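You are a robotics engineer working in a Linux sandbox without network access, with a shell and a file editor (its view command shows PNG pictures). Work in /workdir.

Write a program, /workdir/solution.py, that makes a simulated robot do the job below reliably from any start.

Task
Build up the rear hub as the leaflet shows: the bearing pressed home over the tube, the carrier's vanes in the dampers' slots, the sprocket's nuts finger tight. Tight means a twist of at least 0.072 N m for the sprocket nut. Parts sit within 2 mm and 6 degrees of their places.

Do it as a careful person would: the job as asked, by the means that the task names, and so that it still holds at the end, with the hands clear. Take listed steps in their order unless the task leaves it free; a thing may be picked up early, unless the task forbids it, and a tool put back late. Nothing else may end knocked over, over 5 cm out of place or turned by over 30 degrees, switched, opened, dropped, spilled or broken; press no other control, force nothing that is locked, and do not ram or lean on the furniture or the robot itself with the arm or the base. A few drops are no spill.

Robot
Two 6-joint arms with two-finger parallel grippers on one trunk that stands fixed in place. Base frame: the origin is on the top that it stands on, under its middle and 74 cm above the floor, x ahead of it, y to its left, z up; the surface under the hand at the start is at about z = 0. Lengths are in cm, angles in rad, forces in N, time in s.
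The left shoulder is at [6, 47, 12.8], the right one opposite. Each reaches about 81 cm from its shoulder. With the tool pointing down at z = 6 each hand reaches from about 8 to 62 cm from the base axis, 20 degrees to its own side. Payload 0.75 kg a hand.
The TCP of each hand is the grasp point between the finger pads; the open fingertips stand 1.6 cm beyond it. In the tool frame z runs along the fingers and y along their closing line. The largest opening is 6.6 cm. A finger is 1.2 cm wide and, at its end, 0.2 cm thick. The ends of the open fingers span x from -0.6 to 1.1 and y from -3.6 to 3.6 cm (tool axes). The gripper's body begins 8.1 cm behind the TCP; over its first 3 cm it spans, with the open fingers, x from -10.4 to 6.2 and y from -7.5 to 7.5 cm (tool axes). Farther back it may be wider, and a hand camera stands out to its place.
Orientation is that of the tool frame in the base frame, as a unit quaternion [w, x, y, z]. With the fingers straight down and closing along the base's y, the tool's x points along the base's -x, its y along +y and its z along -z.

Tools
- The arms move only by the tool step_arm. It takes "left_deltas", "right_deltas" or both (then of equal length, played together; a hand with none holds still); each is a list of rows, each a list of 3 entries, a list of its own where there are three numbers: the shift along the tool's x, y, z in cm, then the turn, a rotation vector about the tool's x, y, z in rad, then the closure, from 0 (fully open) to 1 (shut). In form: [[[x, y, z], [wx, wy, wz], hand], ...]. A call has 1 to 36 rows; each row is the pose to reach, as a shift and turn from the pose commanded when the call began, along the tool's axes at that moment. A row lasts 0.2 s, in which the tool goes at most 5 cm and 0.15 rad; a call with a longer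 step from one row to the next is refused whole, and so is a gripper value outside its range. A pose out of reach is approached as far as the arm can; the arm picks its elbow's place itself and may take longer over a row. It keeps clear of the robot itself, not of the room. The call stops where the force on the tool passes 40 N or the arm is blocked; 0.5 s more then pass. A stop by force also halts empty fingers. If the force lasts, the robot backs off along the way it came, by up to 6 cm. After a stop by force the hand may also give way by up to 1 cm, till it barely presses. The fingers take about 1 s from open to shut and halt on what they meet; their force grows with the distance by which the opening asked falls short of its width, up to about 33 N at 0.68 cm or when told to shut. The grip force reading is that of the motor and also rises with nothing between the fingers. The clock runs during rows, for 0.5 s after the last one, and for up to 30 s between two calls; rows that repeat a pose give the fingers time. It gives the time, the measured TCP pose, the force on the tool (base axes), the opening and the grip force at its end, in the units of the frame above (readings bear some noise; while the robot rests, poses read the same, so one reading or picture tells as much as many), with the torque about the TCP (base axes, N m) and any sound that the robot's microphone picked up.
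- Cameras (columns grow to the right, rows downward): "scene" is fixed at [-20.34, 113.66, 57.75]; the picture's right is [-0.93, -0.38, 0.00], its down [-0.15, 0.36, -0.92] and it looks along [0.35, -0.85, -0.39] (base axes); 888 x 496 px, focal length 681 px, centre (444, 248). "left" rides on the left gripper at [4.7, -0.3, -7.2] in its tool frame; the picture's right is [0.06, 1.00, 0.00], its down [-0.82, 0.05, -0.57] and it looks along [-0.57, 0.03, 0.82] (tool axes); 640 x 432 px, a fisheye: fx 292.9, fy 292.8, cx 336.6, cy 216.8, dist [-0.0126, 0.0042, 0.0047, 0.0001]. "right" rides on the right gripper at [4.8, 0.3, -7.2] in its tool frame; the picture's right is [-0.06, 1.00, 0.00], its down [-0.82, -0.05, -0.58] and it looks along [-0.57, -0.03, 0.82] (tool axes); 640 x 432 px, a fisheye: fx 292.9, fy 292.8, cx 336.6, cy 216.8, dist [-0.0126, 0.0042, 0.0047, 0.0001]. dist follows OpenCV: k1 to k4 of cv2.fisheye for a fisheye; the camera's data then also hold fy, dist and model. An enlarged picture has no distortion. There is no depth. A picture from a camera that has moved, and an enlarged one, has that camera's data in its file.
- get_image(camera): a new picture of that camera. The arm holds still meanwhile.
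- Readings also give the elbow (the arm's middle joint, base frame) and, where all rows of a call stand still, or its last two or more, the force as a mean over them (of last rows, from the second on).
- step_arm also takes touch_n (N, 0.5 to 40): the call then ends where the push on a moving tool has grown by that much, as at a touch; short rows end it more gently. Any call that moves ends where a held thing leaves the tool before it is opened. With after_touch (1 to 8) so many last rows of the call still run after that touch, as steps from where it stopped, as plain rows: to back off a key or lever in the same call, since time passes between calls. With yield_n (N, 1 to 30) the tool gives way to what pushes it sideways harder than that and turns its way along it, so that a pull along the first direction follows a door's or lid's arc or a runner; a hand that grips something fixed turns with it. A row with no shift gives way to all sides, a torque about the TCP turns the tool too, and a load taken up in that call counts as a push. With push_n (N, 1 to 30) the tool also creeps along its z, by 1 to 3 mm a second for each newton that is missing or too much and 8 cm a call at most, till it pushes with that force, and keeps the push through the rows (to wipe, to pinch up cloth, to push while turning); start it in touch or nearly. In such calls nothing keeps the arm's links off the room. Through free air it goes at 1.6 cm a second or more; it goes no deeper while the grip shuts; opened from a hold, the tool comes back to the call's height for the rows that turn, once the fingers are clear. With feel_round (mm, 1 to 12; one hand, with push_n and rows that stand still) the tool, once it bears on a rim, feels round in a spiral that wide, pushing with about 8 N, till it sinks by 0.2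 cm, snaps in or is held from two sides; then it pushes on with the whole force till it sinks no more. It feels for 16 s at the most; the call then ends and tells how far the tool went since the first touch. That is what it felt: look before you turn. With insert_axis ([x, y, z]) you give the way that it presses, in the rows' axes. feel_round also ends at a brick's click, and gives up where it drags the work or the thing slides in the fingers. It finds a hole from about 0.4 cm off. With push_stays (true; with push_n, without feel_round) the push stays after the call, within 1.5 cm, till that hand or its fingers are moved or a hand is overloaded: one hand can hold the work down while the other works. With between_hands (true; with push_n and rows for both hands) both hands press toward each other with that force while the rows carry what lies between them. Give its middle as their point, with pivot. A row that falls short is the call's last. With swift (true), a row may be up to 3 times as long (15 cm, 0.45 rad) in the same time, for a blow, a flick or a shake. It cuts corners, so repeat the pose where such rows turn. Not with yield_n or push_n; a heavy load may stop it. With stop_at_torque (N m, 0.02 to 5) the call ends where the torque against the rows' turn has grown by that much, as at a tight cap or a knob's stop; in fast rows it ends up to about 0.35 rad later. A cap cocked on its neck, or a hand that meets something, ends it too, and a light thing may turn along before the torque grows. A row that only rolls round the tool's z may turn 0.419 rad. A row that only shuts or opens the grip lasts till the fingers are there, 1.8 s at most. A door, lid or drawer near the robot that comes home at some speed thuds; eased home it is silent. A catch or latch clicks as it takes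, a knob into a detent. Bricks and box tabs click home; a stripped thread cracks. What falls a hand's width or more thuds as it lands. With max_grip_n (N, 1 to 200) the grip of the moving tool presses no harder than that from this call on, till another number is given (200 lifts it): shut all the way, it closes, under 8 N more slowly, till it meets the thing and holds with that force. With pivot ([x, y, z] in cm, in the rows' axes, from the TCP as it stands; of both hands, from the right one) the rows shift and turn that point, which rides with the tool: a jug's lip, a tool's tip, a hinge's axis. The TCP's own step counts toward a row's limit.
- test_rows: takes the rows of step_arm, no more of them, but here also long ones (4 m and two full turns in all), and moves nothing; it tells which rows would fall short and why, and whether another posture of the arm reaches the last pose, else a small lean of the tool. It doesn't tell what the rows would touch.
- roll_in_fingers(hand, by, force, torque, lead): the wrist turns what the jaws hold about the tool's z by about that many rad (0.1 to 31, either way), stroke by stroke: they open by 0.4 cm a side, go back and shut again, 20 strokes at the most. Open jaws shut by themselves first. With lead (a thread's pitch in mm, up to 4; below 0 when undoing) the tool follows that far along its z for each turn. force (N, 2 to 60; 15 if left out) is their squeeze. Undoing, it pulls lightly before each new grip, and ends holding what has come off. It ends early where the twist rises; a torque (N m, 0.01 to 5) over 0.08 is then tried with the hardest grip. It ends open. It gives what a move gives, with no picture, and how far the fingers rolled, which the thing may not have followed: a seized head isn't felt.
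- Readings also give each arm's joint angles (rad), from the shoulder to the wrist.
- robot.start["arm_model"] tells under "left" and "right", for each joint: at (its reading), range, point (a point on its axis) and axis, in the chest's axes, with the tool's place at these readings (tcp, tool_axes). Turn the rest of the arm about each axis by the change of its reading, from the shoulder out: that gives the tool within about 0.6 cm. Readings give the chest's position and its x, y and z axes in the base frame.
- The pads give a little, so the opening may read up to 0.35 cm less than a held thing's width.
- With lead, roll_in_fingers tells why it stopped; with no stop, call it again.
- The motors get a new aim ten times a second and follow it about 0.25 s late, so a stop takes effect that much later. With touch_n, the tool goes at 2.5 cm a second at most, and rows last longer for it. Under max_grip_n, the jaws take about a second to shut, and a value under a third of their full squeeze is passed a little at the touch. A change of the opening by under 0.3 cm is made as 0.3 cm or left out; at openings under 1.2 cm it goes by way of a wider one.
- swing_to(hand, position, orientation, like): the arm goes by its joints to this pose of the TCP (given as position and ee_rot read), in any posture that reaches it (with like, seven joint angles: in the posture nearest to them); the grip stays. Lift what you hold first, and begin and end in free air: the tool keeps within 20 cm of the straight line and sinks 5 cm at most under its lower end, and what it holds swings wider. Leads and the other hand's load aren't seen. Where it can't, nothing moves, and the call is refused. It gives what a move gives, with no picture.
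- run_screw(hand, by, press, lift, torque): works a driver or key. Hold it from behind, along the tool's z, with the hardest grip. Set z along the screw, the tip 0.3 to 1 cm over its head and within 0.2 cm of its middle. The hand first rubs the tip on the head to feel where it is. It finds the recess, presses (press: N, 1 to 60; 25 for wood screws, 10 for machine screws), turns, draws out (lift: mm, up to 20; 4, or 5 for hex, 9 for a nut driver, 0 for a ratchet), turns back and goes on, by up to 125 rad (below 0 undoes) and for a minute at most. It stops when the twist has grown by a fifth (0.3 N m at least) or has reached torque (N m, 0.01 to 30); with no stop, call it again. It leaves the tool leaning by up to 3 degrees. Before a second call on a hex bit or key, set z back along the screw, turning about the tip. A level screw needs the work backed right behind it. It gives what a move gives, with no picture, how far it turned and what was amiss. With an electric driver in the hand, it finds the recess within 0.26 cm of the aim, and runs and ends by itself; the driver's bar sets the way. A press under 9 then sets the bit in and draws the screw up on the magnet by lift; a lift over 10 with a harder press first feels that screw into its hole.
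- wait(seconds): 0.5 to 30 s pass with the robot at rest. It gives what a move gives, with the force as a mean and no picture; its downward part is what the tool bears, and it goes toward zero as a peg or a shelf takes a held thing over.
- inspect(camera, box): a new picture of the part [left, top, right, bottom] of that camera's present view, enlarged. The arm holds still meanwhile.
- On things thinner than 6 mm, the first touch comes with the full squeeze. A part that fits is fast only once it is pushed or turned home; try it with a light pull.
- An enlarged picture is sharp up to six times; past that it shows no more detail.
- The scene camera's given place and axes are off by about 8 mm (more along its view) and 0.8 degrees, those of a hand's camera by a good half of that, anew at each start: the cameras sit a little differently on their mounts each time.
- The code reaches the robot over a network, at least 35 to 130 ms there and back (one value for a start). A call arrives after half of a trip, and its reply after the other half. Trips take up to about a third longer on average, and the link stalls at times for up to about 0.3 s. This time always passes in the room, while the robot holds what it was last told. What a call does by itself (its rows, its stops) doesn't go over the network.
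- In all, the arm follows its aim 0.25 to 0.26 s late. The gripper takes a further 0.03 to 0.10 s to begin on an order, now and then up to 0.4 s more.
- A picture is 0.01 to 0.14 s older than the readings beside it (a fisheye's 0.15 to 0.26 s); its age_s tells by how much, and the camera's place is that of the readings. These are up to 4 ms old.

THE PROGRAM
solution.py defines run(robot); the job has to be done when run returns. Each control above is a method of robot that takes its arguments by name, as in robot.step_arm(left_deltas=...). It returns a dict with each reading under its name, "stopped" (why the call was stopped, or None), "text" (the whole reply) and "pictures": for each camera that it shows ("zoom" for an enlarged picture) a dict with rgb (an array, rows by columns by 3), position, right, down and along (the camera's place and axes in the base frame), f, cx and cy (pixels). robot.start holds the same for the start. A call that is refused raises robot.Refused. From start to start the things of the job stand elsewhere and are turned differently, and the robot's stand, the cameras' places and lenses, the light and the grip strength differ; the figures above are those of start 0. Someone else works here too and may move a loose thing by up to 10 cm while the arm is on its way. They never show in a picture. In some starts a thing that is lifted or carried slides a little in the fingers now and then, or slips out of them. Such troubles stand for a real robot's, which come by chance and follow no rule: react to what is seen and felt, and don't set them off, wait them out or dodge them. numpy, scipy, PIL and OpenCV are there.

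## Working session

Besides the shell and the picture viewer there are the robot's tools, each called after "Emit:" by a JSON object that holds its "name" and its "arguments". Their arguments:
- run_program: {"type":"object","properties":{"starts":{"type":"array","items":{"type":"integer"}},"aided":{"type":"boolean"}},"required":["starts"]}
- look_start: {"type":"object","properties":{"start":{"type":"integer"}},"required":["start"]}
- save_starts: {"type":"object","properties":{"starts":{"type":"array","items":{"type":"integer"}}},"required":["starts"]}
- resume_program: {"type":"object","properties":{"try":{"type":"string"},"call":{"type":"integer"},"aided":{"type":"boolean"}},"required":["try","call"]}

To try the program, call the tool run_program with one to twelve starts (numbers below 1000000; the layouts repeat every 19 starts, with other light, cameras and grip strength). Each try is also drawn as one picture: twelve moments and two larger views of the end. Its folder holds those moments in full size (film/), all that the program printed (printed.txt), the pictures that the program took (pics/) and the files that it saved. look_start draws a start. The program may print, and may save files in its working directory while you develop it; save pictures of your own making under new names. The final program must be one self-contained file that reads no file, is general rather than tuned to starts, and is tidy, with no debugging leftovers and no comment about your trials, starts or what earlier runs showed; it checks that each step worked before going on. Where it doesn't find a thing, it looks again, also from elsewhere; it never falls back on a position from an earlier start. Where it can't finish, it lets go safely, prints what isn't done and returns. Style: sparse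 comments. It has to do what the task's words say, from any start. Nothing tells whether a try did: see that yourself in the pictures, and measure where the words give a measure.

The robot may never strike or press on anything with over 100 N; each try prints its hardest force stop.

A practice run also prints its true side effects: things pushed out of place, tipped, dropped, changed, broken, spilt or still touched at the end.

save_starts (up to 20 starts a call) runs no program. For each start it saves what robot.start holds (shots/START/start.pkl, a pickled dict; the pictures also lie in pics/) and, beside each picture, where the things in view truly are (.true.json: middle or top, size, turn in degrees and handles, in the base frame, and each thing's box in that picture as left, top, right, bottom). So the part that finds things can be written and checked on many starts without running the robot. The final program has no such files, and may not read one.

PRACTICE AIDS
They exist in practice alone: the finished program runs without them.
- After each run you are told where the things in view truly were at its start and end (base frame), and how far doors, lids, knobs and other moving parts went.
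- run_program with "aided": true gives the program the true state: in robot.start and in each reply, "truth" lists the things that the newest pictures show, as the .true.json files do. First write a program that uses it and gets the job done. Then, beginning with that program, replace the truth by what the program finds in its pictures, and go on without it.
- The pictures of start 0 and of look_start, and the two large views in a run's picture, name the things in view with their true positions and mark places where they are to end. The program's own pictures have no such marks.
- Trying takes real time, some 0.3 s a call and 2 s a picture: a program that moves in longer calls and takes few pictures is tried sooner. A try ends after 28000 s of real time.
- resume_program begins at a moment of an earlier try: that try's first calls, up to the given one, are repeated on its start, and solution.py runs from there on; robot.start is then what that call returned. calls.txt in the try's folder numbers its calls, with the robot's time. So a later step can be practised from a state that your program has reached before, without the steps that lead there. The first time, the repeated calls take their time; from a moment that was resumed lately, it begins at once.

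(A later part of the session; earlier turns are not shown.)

```bash
cd /workdir && cat src/h_bench.py
```

```text
class Bench(Table):
    """Moving about over the table, looking closely, picking up and setting down."""
    SWEEPS = ([(1.5, 22, 0), (0.95, 22, 0), (0.4, 22, 0), (-0.15, 22, 0), (-0.15, 39, 0.1), (0.25, 39, 0.1),
               (0.65, 39, 0.1), (1.05, 39, 0.1), (1.45, 39, 0.1)],
              [(-0.3, 31, 0), (0.1, 31, 0), (0.5, 31, 0), (0.9, 31, 0), (1.3, 31, 0), (1.25, 45, 0.1), (0.85, 45, 0.1),
               (0.45, 46, 0.05), (0.05, 46, 0.05)])

    def __init__(self, robot):
        super().__init__([Arm(robot, side) for side in ('left', 'right')])

    def effort(self, arm, H, opening, ignore=(), rise=3.5):
        """How awkward a pose of the hand is; infinite where it can't be taken."""
        P = put(H, hand_points(opening))
        if (P[:, 2].min() < -0.03 or P[:len(RAIL) + len(HOUSING), 2].min() < 1 or not arm.reaches(H)
                or not arm.reaches(raised(H, rise, slant(H))) or not self.off_fixtures(P)
                or H[2, 3] < 10 and norm(P[:len(RAIL), :2] - arm.links.shoulder[:2], axis=1).min() < 10.8):
            return np.inf
        P = np.vstack([P, P + slant(H), P + 2 * slant(H)])
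        gaps = np.array([1.2] + [min(t.gap(P).min(), 1.2) for t in self.near(P, 1.2, ignore)])
        if gaps.min() < 0.12:
            return np.inf
        q = arm.links.joints(H)
        return 3.5 * ((1.2 - gaps) ** 2).sum() + 0.05 * q[5] ** 2 + 4 * max(0.8 - q[2], 0) + 2 * abs(q[3])

    def easiest(self, arm, poses, grip, ignore=(), rise=3.5, lean=1.0):
        """The least effort of holding a part at one of these poses, and that pose."""
        return min(((self.effort(arm, pose @ grip.pose, grip.opening, ignore, rise), pose) for pose in poses
                    if pose[2, :3] @ grip.pose[:3, 2] > np.cos(lean)), key=lambda entry: entry[0], default=(np.inf, None))

    def plan(self, things, onward=lambda thing, arm, grip: 0, push=0 * UP):
        """The easiest (thing, arm, grip, thing's pose) to pick, given what `onward` says the rest costs.

        For a push, one finger has to be behind the thing."""
        ways = [(thing, arm, grip) for thing in things for arm in self.arms if arm.span(thing.pose) < 80
                for grip in (all_round_grips if thing.askew else upright_grips)(thing.shape)]
        least, best = np.inf, None
        for thing, arm, grip in sorted(ways, key=lambda way: way[2].cost):
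            if grip.cost < least:
                poses = [P for P in turned(thing.pose, thing.shape.fold or 16)
                         if abs((P @ grip.pose)[:3, 1] @ push) >= 0.87 * norm(push)]
                cost, pose = self.easiest(arm, poses, grip, self.beneath(thing), self.clearance(thing, thing.pose @ grip.pose))
                cost += grip.cost + (onward(thing, arm, grip) if cost + grip.cost < least else 0)
                if cost < least:
                    least, best = cost, (thing, arm, grip, pose)
        return best

    def beneath(self, thing):
        """An upright thing itself and what it rests on."""
        return [] if thing.askew else [thing] + [t for t in self.things if t.shape is STAND and thing.rest == STAND.height]

    @staticmethod
    def clearance(thing, H):
        """How far over its grip the hand stops to look."""
        return min(thing.top - H[2, 3], 3.0) + 2.8 + 0.5 * thing.shape.radius

    def headroom(self, arm, H):
        """The height at which hand and load pass safely over this spot; an empty hand allows for a shifted hub."""
        P, margin = put(H, hand_points(arm.width)), 1.7
        if arm.load:
            P = np.vstack([P, put(H @ arm.held, arm.load.shape.edges[::3, :3])])
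            margin += 0.15 * arm.load.shape.radius
        lifts = [(self.crown.top if not self.crown.known else 0.6 if arm.load else 5.5) - P[:, 2].min()]
        for t in self.standing():
            girth = (t.shape.extent if t.askew else t.shape.radius) + (12.5 if t.fitted and not arm.load else 2.5)
            lifts.append((t.top - P[:, 2] - 1.3 * np.maximum(norm(P[:, :2] - t.xy, axis=1) - girth, 0)).max())
        return H[2, 3] + max(lifts) + margin

    def route(self, arm, *stops):
        """Poses along these stops; a load is kept as low as it may be."""
        poses = [stops[0]]
        for stop in stops[1:]:
            poses += arm.path(poses[-1], stop, 3.0 if arm.load else 4.0)
        least = [max(end[2, 3] - 1.3 * apart(H, end) for end in (stops[0], stops[-1])) if arm.load else H[2, 3] for H in poses]
        return [at_height(H, max(z, self.headroom(arm, H))) for H, z in zip(poses, least)]

    def drive(self, arm, goal):
        start, P = arm.hand, hand_points(arm.width)
        poses = self.route(arm, start, goal)
        for reach in (46, 38, 30):
            if all(self.off_fixtures(put(H, P), 1.0) and arm.reaches(H) for H in poses[2:-2]):
                break
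            a, b = arm.links.course(start), arm.links.course(goal)
            a[1], b[1] = np.clip([a[1], b[1]], 22, reach)
            poses = self.route(arm, start, arm.links.on_course(a), arm.links.on_course(b), goal)
        rise = arm.path(start, poses[0], 2.0) if poses[0][2, 3] > start[2, 3] + 0.2 else []
        fall = arm.path(poses[-1], goal, 2.0) if poses[-1][2, 3] > goal[2, 3] + 0.2 else []
        arm.parked = False
        arm.follow(rise + poses[1:] + fall)

    def park(self, arm):
        if not arm.parked:
            self.drive(arm, arm.aloft(0, 22))
            arm.parked = True

    def travel(self, arm, goal):
        self.park(next(other for other in self.arms if other is not arm))
        self.drive(arm, goal)

    def sweep(self, arm, stations):
        views = []
        for H in (arm.aloft(*station) for station in stations):
            if self.off_fixtures(put(H, hand_points(arm.OPEN)), 3):
                self.travel(arm, H)
                views.append(arm.look())
        return views

    def vantage(self, arm, point, distance, twist=0.0, leans=(0, 0.15, 0.3, 0.45, 0.6)):
        """A pose from which the camera has a point in clear view over the fingertips, or None."""
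        bearing = arm.bearing(frame(point))
        for lean, away in ((lean, distance + more) for lean in leans for more in (0, 2, 4)):
            H = leaning(lean, bearing) @ upright(yaw=bearing + twist)
            camera = H @ arm.mount
            H = frame(point - away * put(camera, (0, -0.3, 0.954)) + (away - 1) * camera[:3, 3]) @ H
            H = frame((*polar(max(21 - arm.span(H), 0), arm.bearing(H)), 0)) @ H
            if self.effort(arm, H, arm.OPEN, rise=0) < np.inf and H[2, 3] > self.headroom(arm, H):
                return H
        return None

    def watcher(self, point):
        arm = min(self.arms, key=lambda a: abs(a.span(frame(point)) - 34) + 15 * bool(a.load) + 6 * a.parked)
        if not arm.load:
            arm.set_opening(arm.OPEN)
        return arm

    def circle(self, point, distance, points=None):
        """Pictures of a place from three sides."""
        arm, views = self.watcher(point), []
        poses = [H for H in (self.vantage(arm, point, distance, twist) for twist in (0, 2.1, -2.1, 1, -1)) if H is not None]
        for H in sorted(poses[:3], key=lambda H: arm.links.joints(H)[5] * np.copysign(1, -arm.q[5])):
            self.travel(arm, H)
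            views.append(arm.look(points, box=(166, 0, 506, 340)))
        return views

    def locate(self, thing, centre):
        """Looks for a part that may lie any way near a place: broadly first, then closely."""
        shape, (base, places) = thing.shape, self.seats(thing.shape)
        views = self.circle(centre, 27)
        if views and self.crown.known and norm(self.crown.xy - centre[:2]) < 14:
            match = self.match(views[0], self.crown, 3)
            if match.score > 0.5:
                self.place(self.crown, levelled(views[0].pose @ match.pose))
        seats = [base.pose @ P for P in places[::4 if len(places) > 4 else 1] if base.fitted]
        merit, pose = self.identify(shape, views, centre, 12, seats)
        if merit > 0.12:
            centre, spread = put(pose, shape.middle), 0.4 + 0.2 * shape.extent
            views = self.circle(centre, 18 + shape.extent, centre + (shape.extent + 1) * DIRECTIONS[::8])
            merit, pose = self.identify(shape, views, centre, spread, [pose, overturned(shape, pose)])
        if merit > 0.2:
            self.note_find(thing, pose)
        return thing.known

    def glance_round(self, things, last):
        """Looks for things that stand upright round the place of one that has been moved."""
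        for shift in ((0, 0, 0), (0, 9, 0), (0, -9, 0), (9, 0, 0), (-9, 0, 0)):
            arm = self.watcher(last.middle)
            H = self.vantage(arm, put(upright(*last.xy, last.rest, arm.bearing(last.pose)), shift), 31)
            if H is not None:
                self.travel(arm, H)
                self.take_stock([arm.look(box=(156, 0, 516, 360))])
                if any(t.known for t in things):
                    return True
        return False

    def suspects(self, views, near):
        """Places within reach where the pictures show something that isn't accounted for."""
        clues = Counter(clue for view in views for clue in view.clues(1.0, 5, 15))
        places = []
        for xy in sorted(clues, key=lambda xy: norm(near - xy) / clues[xy]):
            T = upright(*xy)
            if (xy[0] > -3 and abs(xy[1]) < 58 and norm(xy) > 6 and min(arm.span(T) for arm in self.arms) < 66
                    and all(apart(T, other) > 9 for other in places)):
                places.append(T)
        return [T[:3, 3] + 2 * UP for T in places[:6]]

    def look_for(self, things):
        """Looks round their last places, and then all over the table, till one of these things is found."""
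        thing = max(things, key=lambda t: t.pose is not None)
        near = self.hub.xy if thing.pose is None else thing.xy
        if thing.pose is not None and not thing.dropped and self.glance_round(things, thing):
            return
        if thing.pose is not None and not thing.fitted and self.locate(thing, np.r_[near, 4]):
            return
        for stations in self.SWEEPS:
            views = [view for arm in self.arms for view in self.sweep(arm, stations)]
            self.take_stock(views)
            if any(t.known for t in things) or not thing.fitted and any(
                    self.locate(thing, place) for place in self.suspects(views, near) + [np.r_[self.hub.xy, 6]]):
                return
        raise Missing(f'no {thing.shape.name} is to be seen')

    def covers(self, view, thing):
        """The shapes that may hide a part of this thing, as the camera has them."""
        near = [t for t in self.standing([thing]) if apart(t.pose, thing.pose) < 16 and t.top > thing.rest]
        return [(t.shape, inv(view.pose) @ t.pose) for t in near] + ([view.load] if view.load else [])

    def match(self, view, thing, spread, sigma=None):
        shape, others = thing.shape, self.covers(view, thing)
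        if thing.askew:
            sigma = motions(frame(shape.middle, thing.pose[:3, :3].T)) @ np.diag([0.03] * 3 + [0.4, 0.4, 0.1])
            return view.fit(shape, inv(view.pose) @ thing.pose, sigma, others, (14, 10, 7, 5, 3, 2, 1.5))
        C = inv(view.pose) @ at_height(thing.pose, thing.rest)
        turns = np.arange(-2, 3) * 0.3 / shape.radius if shape.fold else (0.0,)
        sigma = sigma or (0.006, 0.006, 0.2 if shape.fold else 0.01, 1, 1, 0.08)
        starts = [C] + (view.seek(shape, C, spread, turns, others) if spread else [])
        return max((view.fit(shape, D, sigma, others) for D in starts), key=lambda m: m.score)

    def sight(self, arm, thing, spread=1.5, sigma=None):
        """Looks where exactly a resting thing is; returns the picture, placed by that thing."""
        view = arm.look(thing.bounds(spread + 0.3))
        match = self.match(view, thing, spread, sigma)
        if match.score < (0.35 if thing.askew else 0.5):
            self.miss(thing)
            raise Hitch(f'the {thing.shape.name} is not where it was')
        self.place(thing, view.pose @ match.pose if thing.askew else levelled(view.pose @ match.pose))
        view.pose = thing.pose @ inv(match.pose)
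        return view

    def sight_load(self, arm):
        """Looks how the part sits in the fingers; returns how far it has slid."""
        shape, C = arm.load.shape, inv(arm.mount) @ arm.held
        if shape is DAMPER:
            shape = shape.squeezed(arm.held[1, :3], 0.04)
        view = arm.look(put(arm.hand @ arm.held, drum(shape.radius + 0.8, shape.height)))
        to_part = motions(inv(arm.held))
        firm, slid = (to_part @ np.diag(sigma) for sigma in ((0.006, 0.01, 0.008, 0.06, 0.03, 0.06),
                                                             (0.01, 0.12, 0.012, 0.4, 0.04, 0.4)))
        match = view.fit(shape, C, firm, reaches=(5, 3, 2, 1.5))
        starts = [inv(arm.mount) @ nudge((0, pitch, 0, x, 0, z)) @ arm.held
                  for pitch in np.arange(-3, 4) * 0.17 for x in (-0.7, -0.3, 0, 0.3, 0.7) for z in (0, -0.4)]
        other = max((view.fit(shape, D, slid, reaches=(12, 8, 5, 3, 2, 1.5)) for D in starts), key=lambda m: m.score)
        if other.score > match.score + 0.07:
            match = other
        if match.score < 0.35:
            raise Unclear(f'the {shape.name} sits badly in the fingers')
        before, arm.held = arm.held, arm.mount @ match.pose
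        return norm(put(before, drum(shape.radius, 0)) - put(arm.held, drum(shape.radius, 0)), axis=1).max()

    def grasp(self, thing, arm, grip, pose):
        """Looks at a thing from just above, and closes the fingers on it; returns where it stood."""
        turn, goal = inv(thing.pose) @ pose, pose @ grip.pose
        arm.set_opening(grip.opening)
        self.travel(arm, raised(goal, self.clearance(thing, goal), slant(goal)))
        self.sight(arm, self.crown if thing.fitted else thing)
        pose = thing.pose @ turn
        goal, along = pose @ grip.pose, slant(goal)
        if not thing.askew and self.effort(arm, raised(goal, 0.15), grip.opening, self.beneath(thing), 0) == np.inf:
            raise Hitch(f'the {thing.shape.name} needs another grip')
        over = min(thing.top - goal[2, 3], 2.0)
        arm.line_up(raised(goal, min(over, 0.4) if grip.opening - grip.width > 1.45 else over + 0.2, along), along=along)
        arm.lower(goal[2, 3], 0.6, along)
        if arm.height > goal[2, 3] + 0.35 or not arm.pinch(grip, sure=not thing.askew):
            grip.cost += 0.7
            if thing.askew:
                thing.lose(thing.pose)
            raise Hitch(f'the fingers have not got the {thing.shape.name}')
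        arm.grip, arm.held = Grip(grip.pose, arm.width, grip.opening), inv(grip.pose)
        arm.held[[0, 2], 3] = (inv(arm.hand) @ pose)[[0, 2], 3]
        return thing.pose

    def pick(self, thing, arm, grip, pose):
        self.grasp(thing, arm, grip, pose)
        arm.load = thing
        arm.rise(2.5, pace=1)

    def let_go(self, arm, rest):
        thing, arm.load = arm.load, None
        pose = arm.hand @ arm.held
        thing.pose, thing.askew = overturned(thing.shape, pose) if thing.shape.reversible and pose[2, 2] < 0 else pose, True
        top = thing.top
        if tilt(thing.pose) < 0.2:
            thing.pose, thing.rest, thing.askew = levelled(thing.pose, rest), rest, False
        else:
            thing.lose(thing.pose)
        arm.jaws(arm.width + np.clip(arm.grip.opening - arm.grip.width, 0.8, 1.6) / 2)
        arm.rise(max(top - arm.height, 0) + 3.5, along=slant(arm.hand))

    def free_spots(self, arm, thing, lane):
        """Bare places in easy reach, away from the hub's lane, nearest first."""
        grid = np.array([(x, y) for x in range(12, 50, 2) for y in range(-42, 43, 2)], float)
        r, spans = thing.shape.radius, norm(grid - arm.links.shoulder[:2], axis=1)
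        room = off_segment(grid, *(lane or [self.hub.xy] * 2)) - HUB.radius - r - 4
        for other in self.standing([thing]):
            room = np.minimum(room, norm(grid - other.xy, axis=1) - r - other.shape.radius)
        cost = norm(grid - thing.xy, axis=1) + 10 * np.maximum(4.5 - room, 0) + 6 * np.maximum(abs(spans - 35) - 11, 0)
        return [upright(*grid[i]) for i in np.argsort(cost) if room[i] > 1 and self.off_fixtures(drum(r + 4, 1, grid[i]))]

    def best_rest(self, arm, shape, grip, spots):
        """The cost and the hand's pose for putting a held part on one of the spots, as nearly upright as can be."""
        up = grip.pose[2, :3] * (np.copysign(1, grip.pose[2, 2]) if shape.reversible else 1)
        angle = np.arccos(np.clip(up[2], -1, 1))
        for lean in [a for a in (angle, 1.3, 1.1, 0.95, 0.85, 0.75, 0.65, 0.5, 0.3, 0) if a <= min(angle, 1.3)]:
            pose = frame(R=tipping(up, lean).T) @ inv(grip.pose)
            pose = frame((*-put(pose, shape.middle)[:2], -put(pose, shape.edges[:, :3])[:, 2].min())) @ pose
            for spot in spots:
                cost, best = self.easiest(arm, [T @ pose for T in turned(spot, 16)], grip, lean=1.4)
                if cost < 2:
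                    return cost + 8 * max(angle - lean - 0.15, 0), best @ grip.pose
        return np.inf, None

    def set_down(self, arm, lane=None):
        """Puts what the hand holds on a bare place of the table."""
        thing = arm.load
        thing.pose = arm.hand @ arm.held
        spots = self.free_spots(arm, thing, lane)[:40:4]
        for close in (False, True):
            goal = self.best_rest(arm, thing.shape, arm.hold, spots)[1]
            if goal is None:
                raise Hitch(f'there is no room for the {thing.shape.name}')
            self.travel(arm, raised(goal, 2.5))
            if not close:
                with suppress(Unclear):
                    self.sight_load(arm)
        arm.move(raised(goal, 1.0), pace=0.7)
        arm.lower(goal[2, 3] - 0.3, 0.3)
        self.let_go(arm, 0.0)

    def shift(self, things, lane=None):
        """Stands one of these things on a free place, or else a neighbour that keeps the fingers off it."""
        spots = cache(lambda thing, arm: self.free_spots(arm, thing, lane)[:40:12])
        neighbours = [t for t in self.near(things[0].points, 4, things) if t in self.loose() and t.shape is not SPROCKET]
        for group in (things, neighbours):
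            way = self.plan(group, lambda thing, arm, grip: self.best_rest(arm, thing.shape, grip, spots(thing, arm))[0])
            if way:
                self.pick(*way)
                self.set_down(way[1], lane)
                return
        raise Hitch(f'the {things[0].shape.name} is out of reach')
```

```bash
cd /workdir && cat src/i_job.py
```

```text
# ---------------------------------------------------------------- the job

TIGHT = 0.15  # N m: the 0.072 asked for, and a margin for the wrist's friction


class Job(Bench):
    def __init__(self, robot):
        super().__init__(robot)
        self.views, self.leaflet_views, self.failures, self.refused = [], [], 0, robot.Refused

    def survey(self):
        """Finds the large parts, calibrates the arms on them, and then finds the rest."""
        for arm in self.arms:
            self.park(arm)
        for arm in self.arms:
            if not arm.finger_matches:
                arm.find_mount()
        for arm in self.arms:
            self.travel(arm, arm.aloft(0.72, 30, 0.9))
            self.leaflet_views.append(arm.look(box=(122, 0, 550, 428)))
            self.views += self.sweep(arm, self.SWEEPS[self.failures % 2])
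        sightings = self.large_sightings(self.views)
        if not all(t.known for t in (self.hub, self.carrier, self.sprocket)):
            raise Hitch('hub, carrier and sprocket are not all to be seen')
        sightings = calibrate(self.arms, sightings)
        self.find_leaflet(self.leaflet_views)
        for arm in self.arms[::-1]:
            sightings += self.close_sightings(arm)
        calibrate(self.arms, sightings)
        self.find_stand(self.views)
        self.take_stock(self.views)
        self.views, self.leaflet_views = [], []
        for arm in self.arms:
            if not all(t.known for t in self.things):
                self.take_stock(self.sweep(arm, self.SWEEPS[1]))

    def close_sightings(self, arm):
        nearest = min((self.hub, self.carrier, self.sprocket), key=lambda t: abs(arm.span(t.pose) - 36))
        sightings = []
        for thing, twist in ((self.hub, 0), (nearest, 1.4), (nearest, 0), (nearest, -1.4)):
            H = self.vantage(arm, np.r_[thing.xy, thing.top], 21, twist)
            if H is not None:
                self.travel(arm, H)
                view = arm.look(thing.bounds(1.5))
                match = self.match(view, thing, 1.5, (0.05, 0.05, 0.1, 1, 1, 1))
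                if match.score > 0.55:
                    sightings.append((view, thing, match))
        return sightings

    def hub_lane(self):
        """Where the hub is best worked on, and which things are in the way there."""
        here = self.hub.xy
        grid = np.array([here] + [(x, y) for x in range(21, 46) for y in range(-20, 21)])
        cost = 0.05 * norm(grid - here, axis=1) + 1.5 * np.maximum(21 - grid[:, 0], 0)
        cost[1:] += 1
        loose = [t for t in self.loose() if t.known]
        for arm, other in (self.arms, self.arms[::-1]):
            own = [t.shape for t in loose if other.span(t.pose) > max(arm.span(t.pose), 52)]
            if own or arm.span(self.hub.pose) < other.span(self.hub.pose) and all(other.span(t.pose) > 52 for t in loose):
                limit = 49.5 if DAMPER in own else 52
                cost += 1.5 * np.maximum(norm(grid - arm.links.shoulder[:2], axis=1) - limit, 0) ** 1.5
        movable = {}
        for thing in self.standing():
            if not thing.fitted:
                touching = HUB.radius + thing.shape.radius
                room = 6 if thing.askew else {NUT: 5.2, TUBE: 2.5, BEARING: 2.5, DAMPER: 1.5}.get(thing.shape, 1.0)
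                blocks = ((off_segment(thing.xy, here, grid) < min(touching + 1.2, norm(thing.xy - here) - 0.1))
                          | (norm(grid - thing.xy, axis=1) < touching + room))
                if thing.shape in (STAND, SPROCKET) or thing.askew or blocks[0] and not self.plan([thing]):
                    cost += 100 * blocks
                else:
                    cost += (6 if thing.shape is CARRIER else 2.5) * blocks
                    movable[thing] = blocks
        best = cost.argmin()
        return (here, grid[best]), [t for t, blocks in movable.items() if blocks[best]]

    def settle_hub(self):
        """Slides the hub, which is too heavy to lift, to where the arms that have parts for it reach it well."""
        thing = self.carrier if self.carrier.fitted else self.hub
        for _ in range(8):
            if not self.crown.known:
                self.look_for([self.crown])
            lane, blockers = self.hub_lane()
            move = frame((*lane[1] - lane[0], 0))
            way = norm(move[:3, 3]) > 1.5 and self.plan(
                [thing], lambda _, arm, grip: 0.1 * max(arm.span(move @ thing.pose), arm.span(thing.pose)), move[:3, 3])
            if not (way or blockers):
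                return
            self.empty_hands(lane)
            if blockers:
                self.shift(blockers, lane)
            else:
                self.slide(move, *way)

    def empty_hands(self, lane=None):
        for arm in self.arms:
            if arm.load:
                self.set_down(arm, lane)

    def slide(self, move, thing, arm, grip, pose):
        self.grasp(thing, arm, grip, pose)
        held = inv(arm.hand) @ thing.pose
        try:
            arm.drag(move @ arm.hand)
        finally:
            self.place(thing, levelled(arm.hand @ held, thing.rest))
        arm.rise(self.clearance(thing, arm.hand))
        self.sight(arm, self.crown, 2.5)

    def recover(self):
        """Stands what has been dropped upright on the table again, unless it fell into its place."""
        for _ in range(16):
            strays = [t for t in self.loose() if t.dropped or t.askew]
            if not strays:
                return
            self.empty_hands()
            stray = min(strays, key=lambda t: t.known)
            if not self.crown.known:
                self.look_for([self.crown])
            if not stray.known:
                self.look_for([stray])
            elif stray.shape is BEARING and apart(stray.pose, self.hub.pose) < 0.7 and self.failures < 4:
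                self.press_peak(stray)
            elif self.plan([stray]):
                self.shift([stray])
            elif stray.points[:, 2].min() > 1:
                self.press_peak(stray)
            else:
                self.settle_hub()
                self.shift([stray])
        raise Hitch('a dropped part cannot be stood upright')

    def press_peak(self, thing):
        """Presses a fingertip on the highest point of a part that lies cocked."""
        def over(arm, dz):
            peak = thing.points[thing.points[:, 2].argmax()]
            peak[:2] += 0.2 * unit(thing.xy - peak[:2])
            return upright(*peak + dz * UP, arm.bearing(thing.pose)) @ frame((0.32, 0, 0))
        arm = self.upright_arm(lambda arm: [over(arm, 2)], 0.1)
        arm.set_opening(0.1)
        self.travel(arm, over(arm, 5.5))
        self.sight(arm, thing)
        goal = over(arm, 0.6)
        thing.lose(thing.pose)
        arm.line_up(goal)
        arm.lower(goal[2, 3] - 1.6)
        arm.bear(16, 3)
        arm.bear(0, 2)
        arm.rise(5)

    def best_seat(self, arm, grip, shape):
        base, places = self.seats(shape)
        cost, pose = self.easiest(arm, [base.pose @ P for P in places], grip, self.stack, FITS[shape].entry + 3)
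        return cost, base, places[0] if pose is None else inv(base.pose) @ pose

    def fetch(self, shape):
        """Returns the arm that holds a part of this shape, picking one up if need be."""
        for _ in range(4):
            for arm in self.arms:
                if (arm.load and arm.load.shape is shape and self.failures % 3 < 2
                        and self.best_seat(arm, arm.hold, shape)[0] < np.inf):
                    return arm
            self.empty_hands()
            self.recover()
            if not any(t.known for t in self.loose(shape)):
                self.look_for(self.loose(shape))
            things = [t for t in self.loose(shape) if t.known]
            way = self.plan(things, lambda _, arm, grip: self.best_seat(arm, grip, shape)[0])
            if way:
                self.pick(*way)
                return way[1]
            self.shift(things)
        raise Hitch(f'the {shape.name} cannot be brought to the hub')

    def glance_past(self, arm, hover):
        """Checks the hub from beside it, as a wide load hides it from above."""
        asides = [hover @ frame((-2, side * 13.5, 2)) for side in (-1, 1)]
        asides = [H for H in asides if self.effort(arm, H, arm.width, rise=0) < np.inf]
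        if asides:
            self.travel(arm, min(asides, key=lambda H: apart(H, arm.hand)))
            self.sight(arm, self.hub)

    def insert(self, shape, count=1):
        """Puts a part of this shape in its place, unless that many are in already."""
        self.recover()
        if sum(t.fitted for t in self.things if t.shape is shape) >= count:
            return
        if not self.crown.known or shape is TUBE or self.failures:
            self.settle_hub()
        fit, arm = FITS[shape], self.fetch(shape)
        thing = arm.load
        _, base, place = self.best_seat(arm, arm.hold, shape)

        def goal(dz):
            return raised(base.pose @ place @ inv(arm.held), dz)
        if shape is CARRIER:
            self.glance_past(arm, goal(fit.entry + 3))
        self.travel(arm, goal(fit.entry + 3))
        self.sight_load(arm)
        if shape is not CARRIER:
            self.sight(arm, self.crown)
        for _ in range(3):
            if self.effort(arm, goal(fit.entry), arm.width, self.stack) == np.inf:
                raise Hitch(f'the {shape.name} cannot be put in from this grip')
            arm.line_up(goal(fit.entry), arm.held[:3, 3])
            if self.sight_load(arm) < 0.08:
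                break
        arm.lower(goal(fit.lowest)[2, 3], 0.35 if shape in (NUT, BEARING) else 0.5)
        if arm.height > goal(fit.inside)[2, 3]:
            arm.feel_round()
        if arm.height > goal(fit.inside)[2, 3]:
            arm.rise(fit.entry + 1)
            raise Hitch(f'the {shape.name} does not go in')
        self.let_go(arm, 0.0)
        thing.seat(base, place)
        if shape is not NUT:
            self.check_seat(arm, thing)

    def check_seat(self, arm, thing):
        """Looks whether a part that has been let go lies down in its seat, and not cocked on its edge."""
        shape, view = thing.shape, arm.look(thing.bounds(1.0))
        C, covers = inv(view.pose) @ thing.pose, self.covers(view, thing)
        matches = [self.match(view, thing, 0.4, (0.005, 0.005, 0.04, 0.2, 0.2, 0.12))]
        matches += [view.fit(shape, C @ nudge((*polar(lean, k * PI / 4), 0, 0, 0, 0.6 * lean * shape.radius)),
                             (0.05, 0.05, 0.04, 0.25, 0.25, 0.25), covers, (12, 8, 5, 3, 2, 1.5))
                    for lean, ways in ((0, 1), (0.1, 8), (0.2, 8), (0.3, 8)) for k in range(ways)]
        best = max(matches, key=lambda m: m.score + 0.06 * thing.seated(m.pose, C))
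        if best.score < 0.45 or not thing.seated(best.pose, C):
            thing.lose(thing.pose)
            raise Hitch(f'the {shape.name} is not in its seat')

    def upright_arm(self, poses, opening):
        """The arm that most easily takes all these poses over the assembly."""
        costs = [max(self.effort(arm, H, opening, self.stack) for H in poses(arm)) + 0.5 * arm.parked for arm in self.arms]
        if min(costs) == np.inf:
            raise Hitch('no arm gets straight over the hub')
        return self.arms[int(np.argmin(costs))]

    def press_bearing(self):
        """Presses on the outer ring with both fingertips, harder and harder, till it snaps home."""
        def over(arm):
            return upright(*self.hub.xy, self.hub.top, arm.bearing(self.hub.pose) + 0.5 * self.failures) @ frame((0.32, 0, 0))
        if not self.hub.known or self.failures:
            self.settle_hub()
        arm = self.upright_arm(lambda arm: [over(arm)], 3.0)
        arm.set_opening(3.0)
        self.travel(arm, raised(over(arm), 5))
        self.sight(arm, self.hub)
        arm.line_up(raised(over(arm), 0.7))
        arm.lower(self.hub.top - 0.3)
        for force, rows in ((12, 2), (22, 2), (30, 2), (36, 2), (48, 1), (58, 2), (68, 2)):
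            if any('snap' in a.sounds for a in self.arms):
                break
            arm.bear(force, rows)
        arm.bear(0, 2)
        arm.rise(5)
        if not any('snap' in a.sounds for a in self.arms):
            raise Hitch('the bearing has not snapped home')

    def sight_nut(self, arm, nut):
        """Looks how a nut's flats are turned; returns how far it stands off the sprocket."""
        view, floor = arm.look(nut.bounds(1.2)), self.sprocket.pose[2, 3] + SPROCKET.height
        matches = []
        for nut.rest in floor + np.linspace(0, NUT_TRAVEL, 4):
            matches.append(self.match(view, nut, 0.15, (0.006, 0.006, 0.4, 0.05, 0.05, 0.15)))
        match = max(matches, key=lambda m: m.score)
        if match.score < 0.45:
            nut.lose(nut.pose)
            raise Hitch('the nut is not on its stud')
        seen = view.pose @ match.pose
        gap = np.clip(seen[2, 3] - floor, 0, NUT_TRAVEL)
        nut.pose, nut.rest = upright(*nut.xy, floor + gap, heading(seen)), self.sprocket.top + gap
        return gap

    def tighten(self, nut):
        """Runs a nut down its stud in strokes of five flats, till the wrist feels it tight."""
        stroke, grip = 5 * PI / 3, Grip(upright(z=0.4, yaw=PI / 2), NUT_FLATS, 2.6)
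        if not self.crown.known or self.failures:
            self.settle_hub()
        arm = self.upright_arm(lambda arm: [H for H in turned(nut.pose @ grip.pose, 12)
                                            if abs(arm.links.joints(H)[5]) < 2.7], grip.opening)

        def start():
            return min((T @ grip.pose for T in turned(nut.pose, 6)),
                       key=lambda H: abs(arm.links.joints(H)[5] - arm.zero[5] + 2.3))
        arm.set_opening(grip.opening)
        self.travel(arm, raised(upright(*nut.xy, nut.rest, heading(start())), 4.2))
        self.sight(arm, self.sprocket)
        gap, goal, total = self.sight_nut(arm, nut), start(), 0.0
        arm.line_up(raised(goal, 0.5))
        arm.lower(goal[2, 3])
        arm.bear(0, 1)
        while total < 55:
            if not arm.pinch(grip):
                raise Hitch('the fingers have not got the nut')
            before, left = arm.q[5], gap * 2 * PI / THREAD_LEAD - total
            if self.turn_nut(arm, min(stroke, 2.85 - before), 0.24 if left > 11 else 0.16):
                break
            back = PI / 3 * np.floor((arm.q[5] + 2.85) / (PI / 3))
            total += arm.q[5] - before
            arm.jaws(grip.opening)
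            height = goal[2, 3] - min(gap, (total + 2) * THREAD_LEAD / (2 * PI))
            arm.roll(-back, 0.4, sink=0.8 * (arm.height - height))
        arm.jaws(grip.opening)
        arm.rise(4)
        if total >= 55:
            raise Hitch('the nut does not get tight')
        nut.pose, nut.rest, nut.tight = raised(nut.pose, -gap), self.sprocket.top, True

    @staticmethod
    def turn_nut(arm, angle, pace):
        """Turns the held nut by this much at most, in short steps once it resists; True if it got tight."""
        end = arm.q[5] + angle
        while arm.q[5] < end - 0.1:
            arm.roll(end - arm.q[5], pace, stop_at_torque=0.1, may_stop=True)
            if not arm.stopped and arm.twist < 0.08:
                break
            for k in range(8):
                arm.roll(0.07, 0.1)
                if abs(arm.width - NUT_FLATS) > 0.2:
                    raise Hitch('the fingers have slipped off the nut')
                if arm.twist > TIGHT:
                    return True
                if k > 2 and arm.twist < 0.06 or arm.q[5] > 2.95:
                    break
        return False

    def fit_nut(self, count):
        self.insert(NUT, count)
        self.tighten(next(t for t in self.stack if t.shape is NUT and not t.tight))

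    def carrier_play(self):
        """Looks from the side which turn and shift, in the hub's frame, would centre carrier and sprocket on it."""
        for arm in sorted(self.arms, key=lambda arm: arm.parked != self.failures % 2):
            H = self.vantage(arm, np.r_[self.hub.xy, 6], 23, leans=(0.5, 0.65, 0.35))
            if H is not None:
                arm.set_opening(arm.OPEN)
                self.travel(arm, H)
                view = self.sight(arm, self.sprocket, 1.2, (0.02, 0.02, 0.1, 1, 1, 0.4))
                carrier, hub = (self.match(view, t, 0.3, (1e-4, 1e-4, 0.03, 0.2, 0.2, 1e-3)) for t in (self.carrier, self.hub))
                if min(carrier.score, hub.score) > 0.4:
                    off = offset(self.hub.pose, view.pose @ carrier.pose @ inv(self.carrier.pose) @ self.hub.pose)
                    return (offset(self.hub.pose, view.pose @ hub.pose) - off / 2) * (0, 0, 1, 1, 1, 0)
        raise Hitch('it does not show how the carrier sits')

    def centre_carrier(self):
        """Takes up what the carrier has shifted within its play on the dampers."""
        if not self.crown.known or self.failures:
            self.settle_hub()
        for trims in range(6):
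            move = self.carrier_play()
            if norm(move[3:]) + BOLT_CIRCLE * abs(move[2]) < 0.135 + 0.008 * trims:
                return
            way = self.plan([self.carrier])
            if not way:
                break
            arm, goal = way[1], self.grasp(*way) @ inv(self.carrier.pose) @ self.hub.pose @ nudge(move)
            self.sight(arm, self.sprocket, 0.4)
            arm.ease(goal @ inv(self.hub.pose) @ arm.hand)
            arm.rise(4)
        raise Hitch('the carrier does not stay centred')

    def regroup(self):
        """Frees a hand that grips something by mistake, and lifts it clear."""
        for arm in self.arms:
            if not arm.parked:
                if not arm.load and arm.closure == 1:
                    arm.jaws(arm.width + 1)
                if arm.height < self.crown.top + 3:
                    arm.rise(3)

    def attempt(self, step, *arguments):
        """Tries a step till it works; returns what hindered it if it never does."""
        hitches = []
        while len(hitches) < 14 and sum(isinstance(hitch, Missing) for hitch in hitches) < 2:
            self.failures = len(hitches)
            try:
                if hitches:
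                    self.regroup()
                step(*arguments)
                return None
            except (Hitch, self.refused) as hitch:
                hitches.append(hitch)
        return hitches[-1]

    def stand_down(self):
        self.regroup()
        self.empty_hands()
        for arm in self.arms:
            self.park(arm)


def run(robot):
    job = Job(robot)
    steps = [('finding the parts', job.survey), ('tube', job.insert, TUBE), ('bearing', job.insert, BEARING),
             ('pressing the bearing', job.press_bearing), *((f'damper {n}', job.insert, DAMPER, n) for n in range(1, 5)),
             ('carrier', job.insert, CARRIER), ('sprocket', job.insert, SPROCKET),
             *((f'nut {n}', job.fit_nut, n) for n in range(1, 5)), ('centring the carrier', job.centre_carrier)]
    for k, (_, *step) in enumerate(steps):
        reason = job.attempt(*step)
        if reason:
            print(f'Not done: {", ".join(name for name, *_ in steps[k:])} ({reason})')
            break
    job.attempt(job.stand_down)
```

```bash
cd /workdir && cat src/a_geom.py
```

```text
"""Builds up a rear hub: tube, bearing, four dampers, carrier, sprocket, four nuts. Lengths in cm."""
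from collections import Counter
from contextlib import suppress
from copy import copy
from functools import cache, cached_property

import cv2
import numpy as np
from scipy import ndimage, sparse
from scipy.optimize import least_squares
from scipy.spatial.transform import Rotation

PI, UP = np.pi, np.array([0.0, 0.0, 1.0])
norm, inv = np.linalg.norm, np.linalg.inv


# ---------------------------------------------------------------- geometry

def rot(vector):
    return cv2.Rodrigues(np.array(vector, float))[0]


def unit(vectors):
    return vectors / (norm(vectors, axis=-1, keepdims=True) + 1e-12)


def tipping(up, most=PI):
    """The shortest turn that takes the z axis to a direction, or so much of it."""
    return rot(unit(np.array([-up[1], up[0] + 1e-9, 0])) * min(np.arctan2(norm(up[:2]), up[2]), most))


def rotvec(R):
    return Rotation.from_matrix(R[:3, :3]).as_rotvec()


def frame(p=(0, 0, 0), R=None):
    T = np.eye(4)
    T[:3, 3] = p
    if R is not None:
        T[:3, :3] = R
    return T


def upright(x=0.0, y=0.0, z=0.0, yaw=0.0):
    return frame((x, y, z), rot((0, 0, yaw)))


def nudge(d):
    return frame(d[3:], rot(d[:3]))


def offset(A, B):
    """Turn and shift that take frame A to frame B, in A's axes."""
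    D = inv(A) @ B
    return np.r_[rotvec(D), D[:3, 3]]


def put(T, points):
    return np.asarray(points, float) @ T[:3, :3].T + T[:3, 3]


def wrap(angle, period=2 * PI):
    return (angle + period / 2) % period - period / 2


def heading(T):
    return np.arctan2(T[1, 0], T[0, 0])


def tilt(T):
    return np.arccos(min(1.0, T[2, 2]))


def levelled(T, z=None):
    return upright(T[0, 3], T[1, 3], T[2, 3] if z is None else z, heading(T))


def apart(A, B):
    return norm(A[:2, 3] - B[:2, 3])


def polar(r, angle):
    return np.array([r * np.cos(angle), r * np.sin(angle)])


def off_segment(points, a, b):
    """How far points of the plane lie from the segment a-b."""
    d = b - a
    t = np.clip(((points - a) * d).sum(-1) / ((d * d).sum(-1) + 1e-9), 0, 1)
    return norm(points - a - t[..., None] * d, axis=-1)


def motions(T):
    """Takes a small turn and shift given in a frame at T to the same motion in the frame that T is given in."""
    R = T[:3, :3]
    return np.block([[R, np.zeros((3, 3))], [np.cross(T[:3, 3], R.T).T, R]])


def raised(T, dz, along=UP):
    return frame(dz * along) @ T


def at_height(T, z):
    return raised(T, z - T[2, 3])


def turned(T, n):
    return [T @ upright(yaw=2 * PI * k / n) for k in range(n)]


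# ---------------------------------------------------------------- shapes of the parts

def arc(r, z, n, centre=(0, 0), span=PI):
    a = ((np.arange(n) + 0.5) / n * 2 - 1) * span
    return np.c_[centre[0] + r * np.cos(a), centre[1] + r * np.sin(a), 0 * a + z, -np.sin(a), np.cos(a), 0 * a]


def drum(r, height, centre=(0, 0)):
    return np.vstack([arc(r, z, 16, centre)[:, :3] for z in (0, height)])


def line(a, b, n):
    a, b = np.array(a, float), np.array(b, float)
    along = a + ((np.arange(n) + 0.5) / n)[:, None] * (b - a)
    return np.c_[along, np.tile((b - a) / norm(b - a), (n, 1))]


def around(edges, n, first=0.0):
    E = np.vstack(edges)
    turns = [rot((0, 0, first + 2 * PI * i / n)) for i in range(n)]
    return [np.c_[E[:, :3] @ R.T, E[:, 3:] @ R.T] for R in turns]


def edge_kind(tangents):
    """Which of eight directions an edge runs in."""
    return np.rint(np.arctan2(tangents[..., 1], tangents[..., 0]) / PI * 8 + 4).astype(int) % 8


def even_directions(n):
    z, a = 1 - (2 * np.arange(n) + 1) / n, np.arange(n) * PI * (3 - 5 ** 0.5)
    return np.c_[(np.sqrt(1 - z * z) * polar(1, a)).T, z]


DIRECTIONS = even_directions(400)


class Shape:
    """Edge samples (place, tangent), cylinders along z that show by their outline, and maps of the top and the
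    underside. Fold 0 is round; a reversible shape is the same upside down."""
    CELL, VOXEL = 0.04, 0.1

    def __init__(self, name, fold, radius, height, edges, top=lambda x, y, r: 0 * r, under=lambda x, y, r: 0 * r,
                 posts=(), turns=1, reversible=False):
        self.name, self.fold, self.radius, self.height, self.reversible = name, fold, radius, height, reversible
        self.middle, self.extent = np.array([0, 0, height / 2]), np.hypot(radius, height / 2)
        self.edges, self.posts, self.grain = np.vstack(edges), posts, max(self.extent / 9, 0.14)
        self.box = abs(self.edges[:, :2]).max(0)
        self.turns = np.arange(turns) * 2 * PI / max(fold, 1) / turns
        self.half = int(radius / self.CELL) + 6
        x, y = np.meshgrid(*[np.arange(-self.half, self.half + 1) * self.CELL] * 2, indexing='ij')
        self.top = cv2.erode(top(x, y, np.hypot(x, y)).astype(np.float32), None)
        self.under = cv2.dilate(under(x, y, np.hypot(x, y)).astype(np.float32), None)
        plan = self.showing(np.array([0, 0, 60]))
        self.level, self.detail = np.percentile(plan[:, 2], 65), len(plan)

    def squeezed(self, axis, share):
        shape = copy(self)
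        shape.edges = self.edges - share * np.outer((self.edges[:, :3] - self.middle) @ axis, np.r_[axis, 0, 0, 0])
        return shape

    def samples(self, eye):
        edges = [self.edges]
        for centre, r, z0, z1, n in self.posts:
            d = eye[:2] - centre
            if norm(d) > 1.5 * r:
                for side in (-1, 1):
                    xy = centre + polar(r, np.arctan2(d[1], d[0]) + side * np.arccos(r / norm(d)))
                    edges.append(line((*xy, z0), (*xy, z1), n))
        return np.vstack(edges)

    def contains(self, P, skin=0.0):
        i, j = np.moveaxis(np.clip(np.rint(P[..., :2] / self.CELL).astype(int) + self.half, 0, 2 * self.half), -1, 0)
        return (P[..., 2] < self.top[i, j] - skin) & (P[..., 2] > self.under[i, j] + skin)

    def hides(self, points, eye):
        ray = unit(eye - points)
        faces = ((0, self.height) - points[:, 2:]) / (ray[:, 2:] + 1e-9)
        nearest = ((self.middle - points) * ray).sum(1)
        first = np.maximum(np.maximum(faces.min(1), nearest - self.extent), 0.12)
        last = np.maximum(np.minimum(faces.max(1), nearest + self.extent), first)
        t = first[:, None] + (last - first)[:, None] * np.linspace(0, 1, 28) ** 1.5
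        return self.contains(points[:, None] + ray[:, None] * t[..., None], 0.07).any(1)

    def showing(self, eye):
        E = self.samples(eye)
        return E[~self.hides(E[:, :3], eye)]

    @cached_property
    def aspects(self):
        """For each of the DIRECTIONS, evenly spread samples of the edges that show from there, about the middle."""
        aspects = []
        for direction in DIRECTIONS:
            E, plane = self.showing(self.middle + 25 * direction) - np.r_[self.middle, 0, 0, 0], tipping(direction)[:, :2]
            keys = np.c_[np.rint(E[:, :3] @ plane / self.grain), edge_kind(E[:, 3:] @ plane) // 2]
            distinct = np.unique(keys, axis=0, return_index=True)[1]
            aspects.append(E[distinct[np.linspace(0, len(distinct) - 1, 80).astype(int)]])
        return np.array(aspects)

    @cached_property
    def attitudes(self):
        """Rotations that cover every way the shape can lie."""
        ups = DIRECTIONS[DIRECTIONS[:, 2] > -0.05] if self.reversible else DIRECTIONS
        return np.array([tipping(up) @ rot((0, 0, turn)) for up in ups for turn in self.turns[::1 + (len(self.turns) > 3)]])

    @cached_property
    def distances(self):
        across, along = (np.arange(-n, n + 1) * self.VOXEL for n in (np.array([self.radius, self.height / 2]) + 0.3) // self.VOXEL)
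        solid = self.contains(np.stack(np.meshgrid(across, across, along, indexing='ij'), -1) + self.middle)
        return (ndimage.distance_transform_edt(~solid) - ndimage.distance_transform_edt(solid) + solid - 0.5) * self.VOXEL

    def gap(self, points):
        """How far points lie outside the shape; below zero, inside it."""
        half = np.array(self.distances.shape) // 2
        cells = (points - self.middle) / self.VOXEL
        within = np.clip(cells, -half, half)
        near = ndimage.map_coordinates(self.distances, (within + half).T, order=1)
        beyond = norm(cells - within, axis=1) * self.VOXEL
        return np.where(beyond > 0, np.hypot(near, beyond), near)


BOSS_TOP, SEAT, RIM, POCKET, STAND_TOP = 7.05, 5.85, 6.0, 4.6, 2.2
PLATE, STEP, STUD_TOP, BOLT_CIRCLE = 2.3, 3.1, 4.4, 4.5
STUDS = [polar(BOLT_CIRCLE, PI / 4 + k * PI / 2) for k in range(4)]
CARRIER_SEAT, NUT_FLATS, NUT_TRAVEL, THREAD_LEAD, DAMPER_AXIS = 5.4, 1.2, 0.75, 0.125, 3.85
DAMPER_BLOCK = np.array([(-1.34, 0.5), (1.835, 0.5), (1.61, 1.8), (0.98, 3.09), (0.43, 3.775), (-1.8, 1.545)])


def off_stud(x, y):
    return np.hypot(abs(x) - STUDS[0][0], abs(y) - STUDS[0][1])


def make_hub():
    edges = [arc(6.4, RIM, 72), arc(5.79, RIM, 72), arc(2.4, BOSS_TOP, 40), arc(1.95, BOSS_TOP, 36),
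             arc(0.945, 5.7, 24), arc(1.1, SEAT, 16), arc(1.88, SEAT, 20), arc(7.2, 4.41, 72), arc(5.79, POCKET, 40)]
    edges += around([line((2.6, s, 5.94), (5.6, s, 5.94), 8) for s in (-0.245, 0.245)], 4, PI / 4)
    edges += around([arc(0.16, 4.41, 4, (6.82, 0))], 20)

    def relief(x, y, r):
        rib = np.minimum(abs(x - y), abs(x + y)) < 0.35
        return np.select([r < 0.95, r < 1.9, r < 2.4, (r < 5.8) & rib, r < 5.8, r < 6.4, r < 7.2],
                         [1, SEAT, BOSS_TOP, 5.95, POCKET, RIM, 4.4], 0)
    return Shape('hub', 4, 7.2, BOSS_TOP, edges, relief, turns=12)


def make_tube():
    edges = [arc(r, 2.4 + end * z, n) for r, z, n in ((0.595, 2.4, 24), (0.725, 2.4, 16), (0.825, 2.3, 24)) for end in (-1, 1)]
    return Shape('tube', 0, 0.825, 4.8, edges, lambda x, y, r: ((r > 0.6) & (r < 0.825)) * 4.72,
                 posts=[(np.zeros(2), 0.825, 0.2, 4.6, 16)], reversible=True)


def make_bearing():
    rings = ((1.545, 0.6, 48), (0.888, 0.6, 36), (1.84, 0.52, 36), (0.595, 0.51, 20))
    edges = [arc(r, 0.6 + face * z, n) for r, z, n in rings for face in (-1, 1)]
    return Shape('bearing', 0, 1.85, 1.2, edges, lambda x, y, r: ((r > 0.6) & (r < 1.85)) * 1.15,
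                 posts=[(np.zeros(2), 1.84, 0.15, 1.05, 4)], reversible=True)


def make_damper():
    edges = []
    sides = list(zip(DAMPER_BLOCK, np.roll(DAMPER_BLOCK, -1, 0)))
    for flip in ((1, 1), (1, -1)):
        for a, b in sides:
            trim = 0.15 * (b - a) / norm(b - a)
            edges += [line((*(a + trim) * flip, z), (*(b - trim) * flip, z), int(norm(b - a) * 3.5) + 1)
                      for z in ((2.28,) if a[1] == b[1] else (0.03, 2.28))]
            edges.append(line((*a * flip, 0.2), (*a * flip, 2.2), 4))
    edges += [line((x, -0.45, 0.03), (x, 0.45, 0.03), 6) for x in (-1.03, 1.47)]

    def relief(x, y, r):
        block = np.all([(b[0] - a[0]) * (abs(y) - a[1]) > (b[1] - a[1]) * (x - a[0]) for a, b in sides], 0)
        return np.select([block, (abs(y) < 0.6) & (x > -1.05) & (x < 1.5)], [2.35, 0.4], 0)
    return Shape('damper', 1, 3.9, 2.4, edges, relief, turns=48)


def make_carrier():
    edges = [arc(6.4, PLATE - 0.1, 90), arc(6.4, 0.63, 72), arc(2.71, STEP, 32), arc(2.85, PLATE + 0.02, 32),
             arc(1.7, 4.6, 32), arc(1.8, STEP, 24), arc(0.63, 4.6, 24)]
    edges += [arc(r, z, 12, c) for c in STUDS for r, z in ((0.29, STUD_TOP), (0.39, PLATE))]
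    vane = [line((2.95, y, z), (5.25, y, z), 7) for y in (-0.39, 0.39) for z in (0.03, 1.7)]
    vane += [line((x, -0.3, 0.03), (x, 0.3, 0.03), 2) for x in (2.85, 5.35)]
    edges += around(vane, 4) + [arc(5.7, 0.6, 72), arc(5.7, 1.7, 40), arc(0.62, 1.7, 20)]
    posts = [(c, 0.39, PLATE + 0.1, STUD_TOP - 0.15, 9) for c in STUDS] + [(np.zeros(2), 1.8, STEP, 4.5, 5)]

    def relief(x, y, r):
        return np.select([r < 0.63, r < 1.8, r < 2.85, off_stud(x, y) < 0.39, r < 6.4],
                         [2, 4.55, STEP - 0.05, STUD_TOP - 0.05, PLATE - 0.05], 0)

    def under(x, y, r):
        return np.select([(np.minimum(abs(x), abs(y)) < 0.4) & (r > 2.85) & (r < 5.35), r > 5.7], [0, 0.6], 1.7)
    return Shape('carrier', 4, 6.4, 4.6, edges, relief, under, posts, turns=12)


def make_sprocket():
    edges, w = [], 0.417
    for z, n in ((0.6, 2), (0.0, 1)):
        window = [arc(4.03, z, 4 * n, span=w), arc(5.98, z, 6 * n, span=w)]
        window += [line((*polar(4.1, s), z), (*polar(5.9, s), z), 3 * n) for s in (-w, w)]
        edges += [arc(2.895, z, 24 * n)] + around(window, 4) + [arc(0.455, z, 6 * n, c) for c in STUDS]
    edges += around([line((7.21, 0.29 * s, 0.6), (7.55, 0.11 * s, 0.6), 1) for s in (-1, 1)], 36)
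    edges += around([line((6.905, -0.05, 0.6), (6.905, 0.05, 0.6), 1)], 36, PI / 36)

    def relief(x, y, r):
        a = np.arctan2(y, x)
        window = (abs(wrap(a, PI / 2)) < w) & (r > 4.03) & (r < 5.98)
        rim = 6.9 + 0.7 * np.clip(1.15 - abs(wrap(a, PI / 18)) / 0.062, 0, 1)
        return ((r > 2.9) & (r < rim) & ~window & (off_stud(x, y) > 0.455)) * 0.6
    return Shape('sprocket', 4, 7.6, 0.6, edges, relief, turns=20, reversible=True)


def make_nut():
    edges = [arc(0.428, 1.04, 30), arc(0.41, 0, 20), arc(0.845, 0.18, 26), arc(0.845, 0.02, 20)]
    edges += around([line((0.65, -0.32, 1.04), (0.65, 0.32, 1.04), 6), line((0.65, 0.375, 0.3), (0.65, 0.375, 1), 4)], 6)

    def relief(x, y, r):
        return np.select([r < 0.43, r * np.cos(wrap(np.arctan2(y, x), PI / 3)) < 0.65, r < 0.85], [0, 1.05, 0.2], 0)
    return Shape('nut', 6, 0.85, 1.05, edges, relief, turns=3)


def make_stand():
    edges = [line((-5, y, z), (5, y, z), 16) for y in (2.9, 4.3) for z in (0, STAND_TOP)]
    edges += [line((x, 2.9, z), (x, 4.3, z), 3) for x in (-5, 5) for z in (0, STAND_TOP)]
    edges += [line((0.95, -2.9, 0.7), (0.95, 2.9, 0.7), 20)]

    def relief(x, y, r):
        return np.select([(abs(x) < 5) & (abs(abs(y) - 3.6) < 0.7), (abs(x) < 0.95) & (abs(y) < 3)], [STAND_TOP, 0.7], 0)
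    return Shape('stand', 2, 6.7, STAND_TOP, around(edges, 2), relief)


def make_leaflet():
    def at(slope, y):
        return -9.65 + 0.5 * slope, y, 0.5 + 0.866 * slope
    edges = [line(at(s, -21), at(s, 21), 40) for s in (0, 29.7)] + [line(at(0, y), at(29.7, y), 30) for y in (-21, 21)]
    edges += [line(at(s, -20), at(s, 20), 20) for s in (9.7, 18.3)]
    edges += [line(at(1.15, y), at(26.75, y), 15) for y in (-6.65, 6.65)]
    return Shape('leaflet', 1, 1, 26.5, edges)


HUB, TUBE, BEARING, DAMPER = make_hub(), make_tube(), make_bearing(), make_damper()
CARRIER, SPROCKET, NUT = make_carrier(), make_sprocket(), make_nut()
STAND, LEAFLET = make_stand(), make_leaflet()
```

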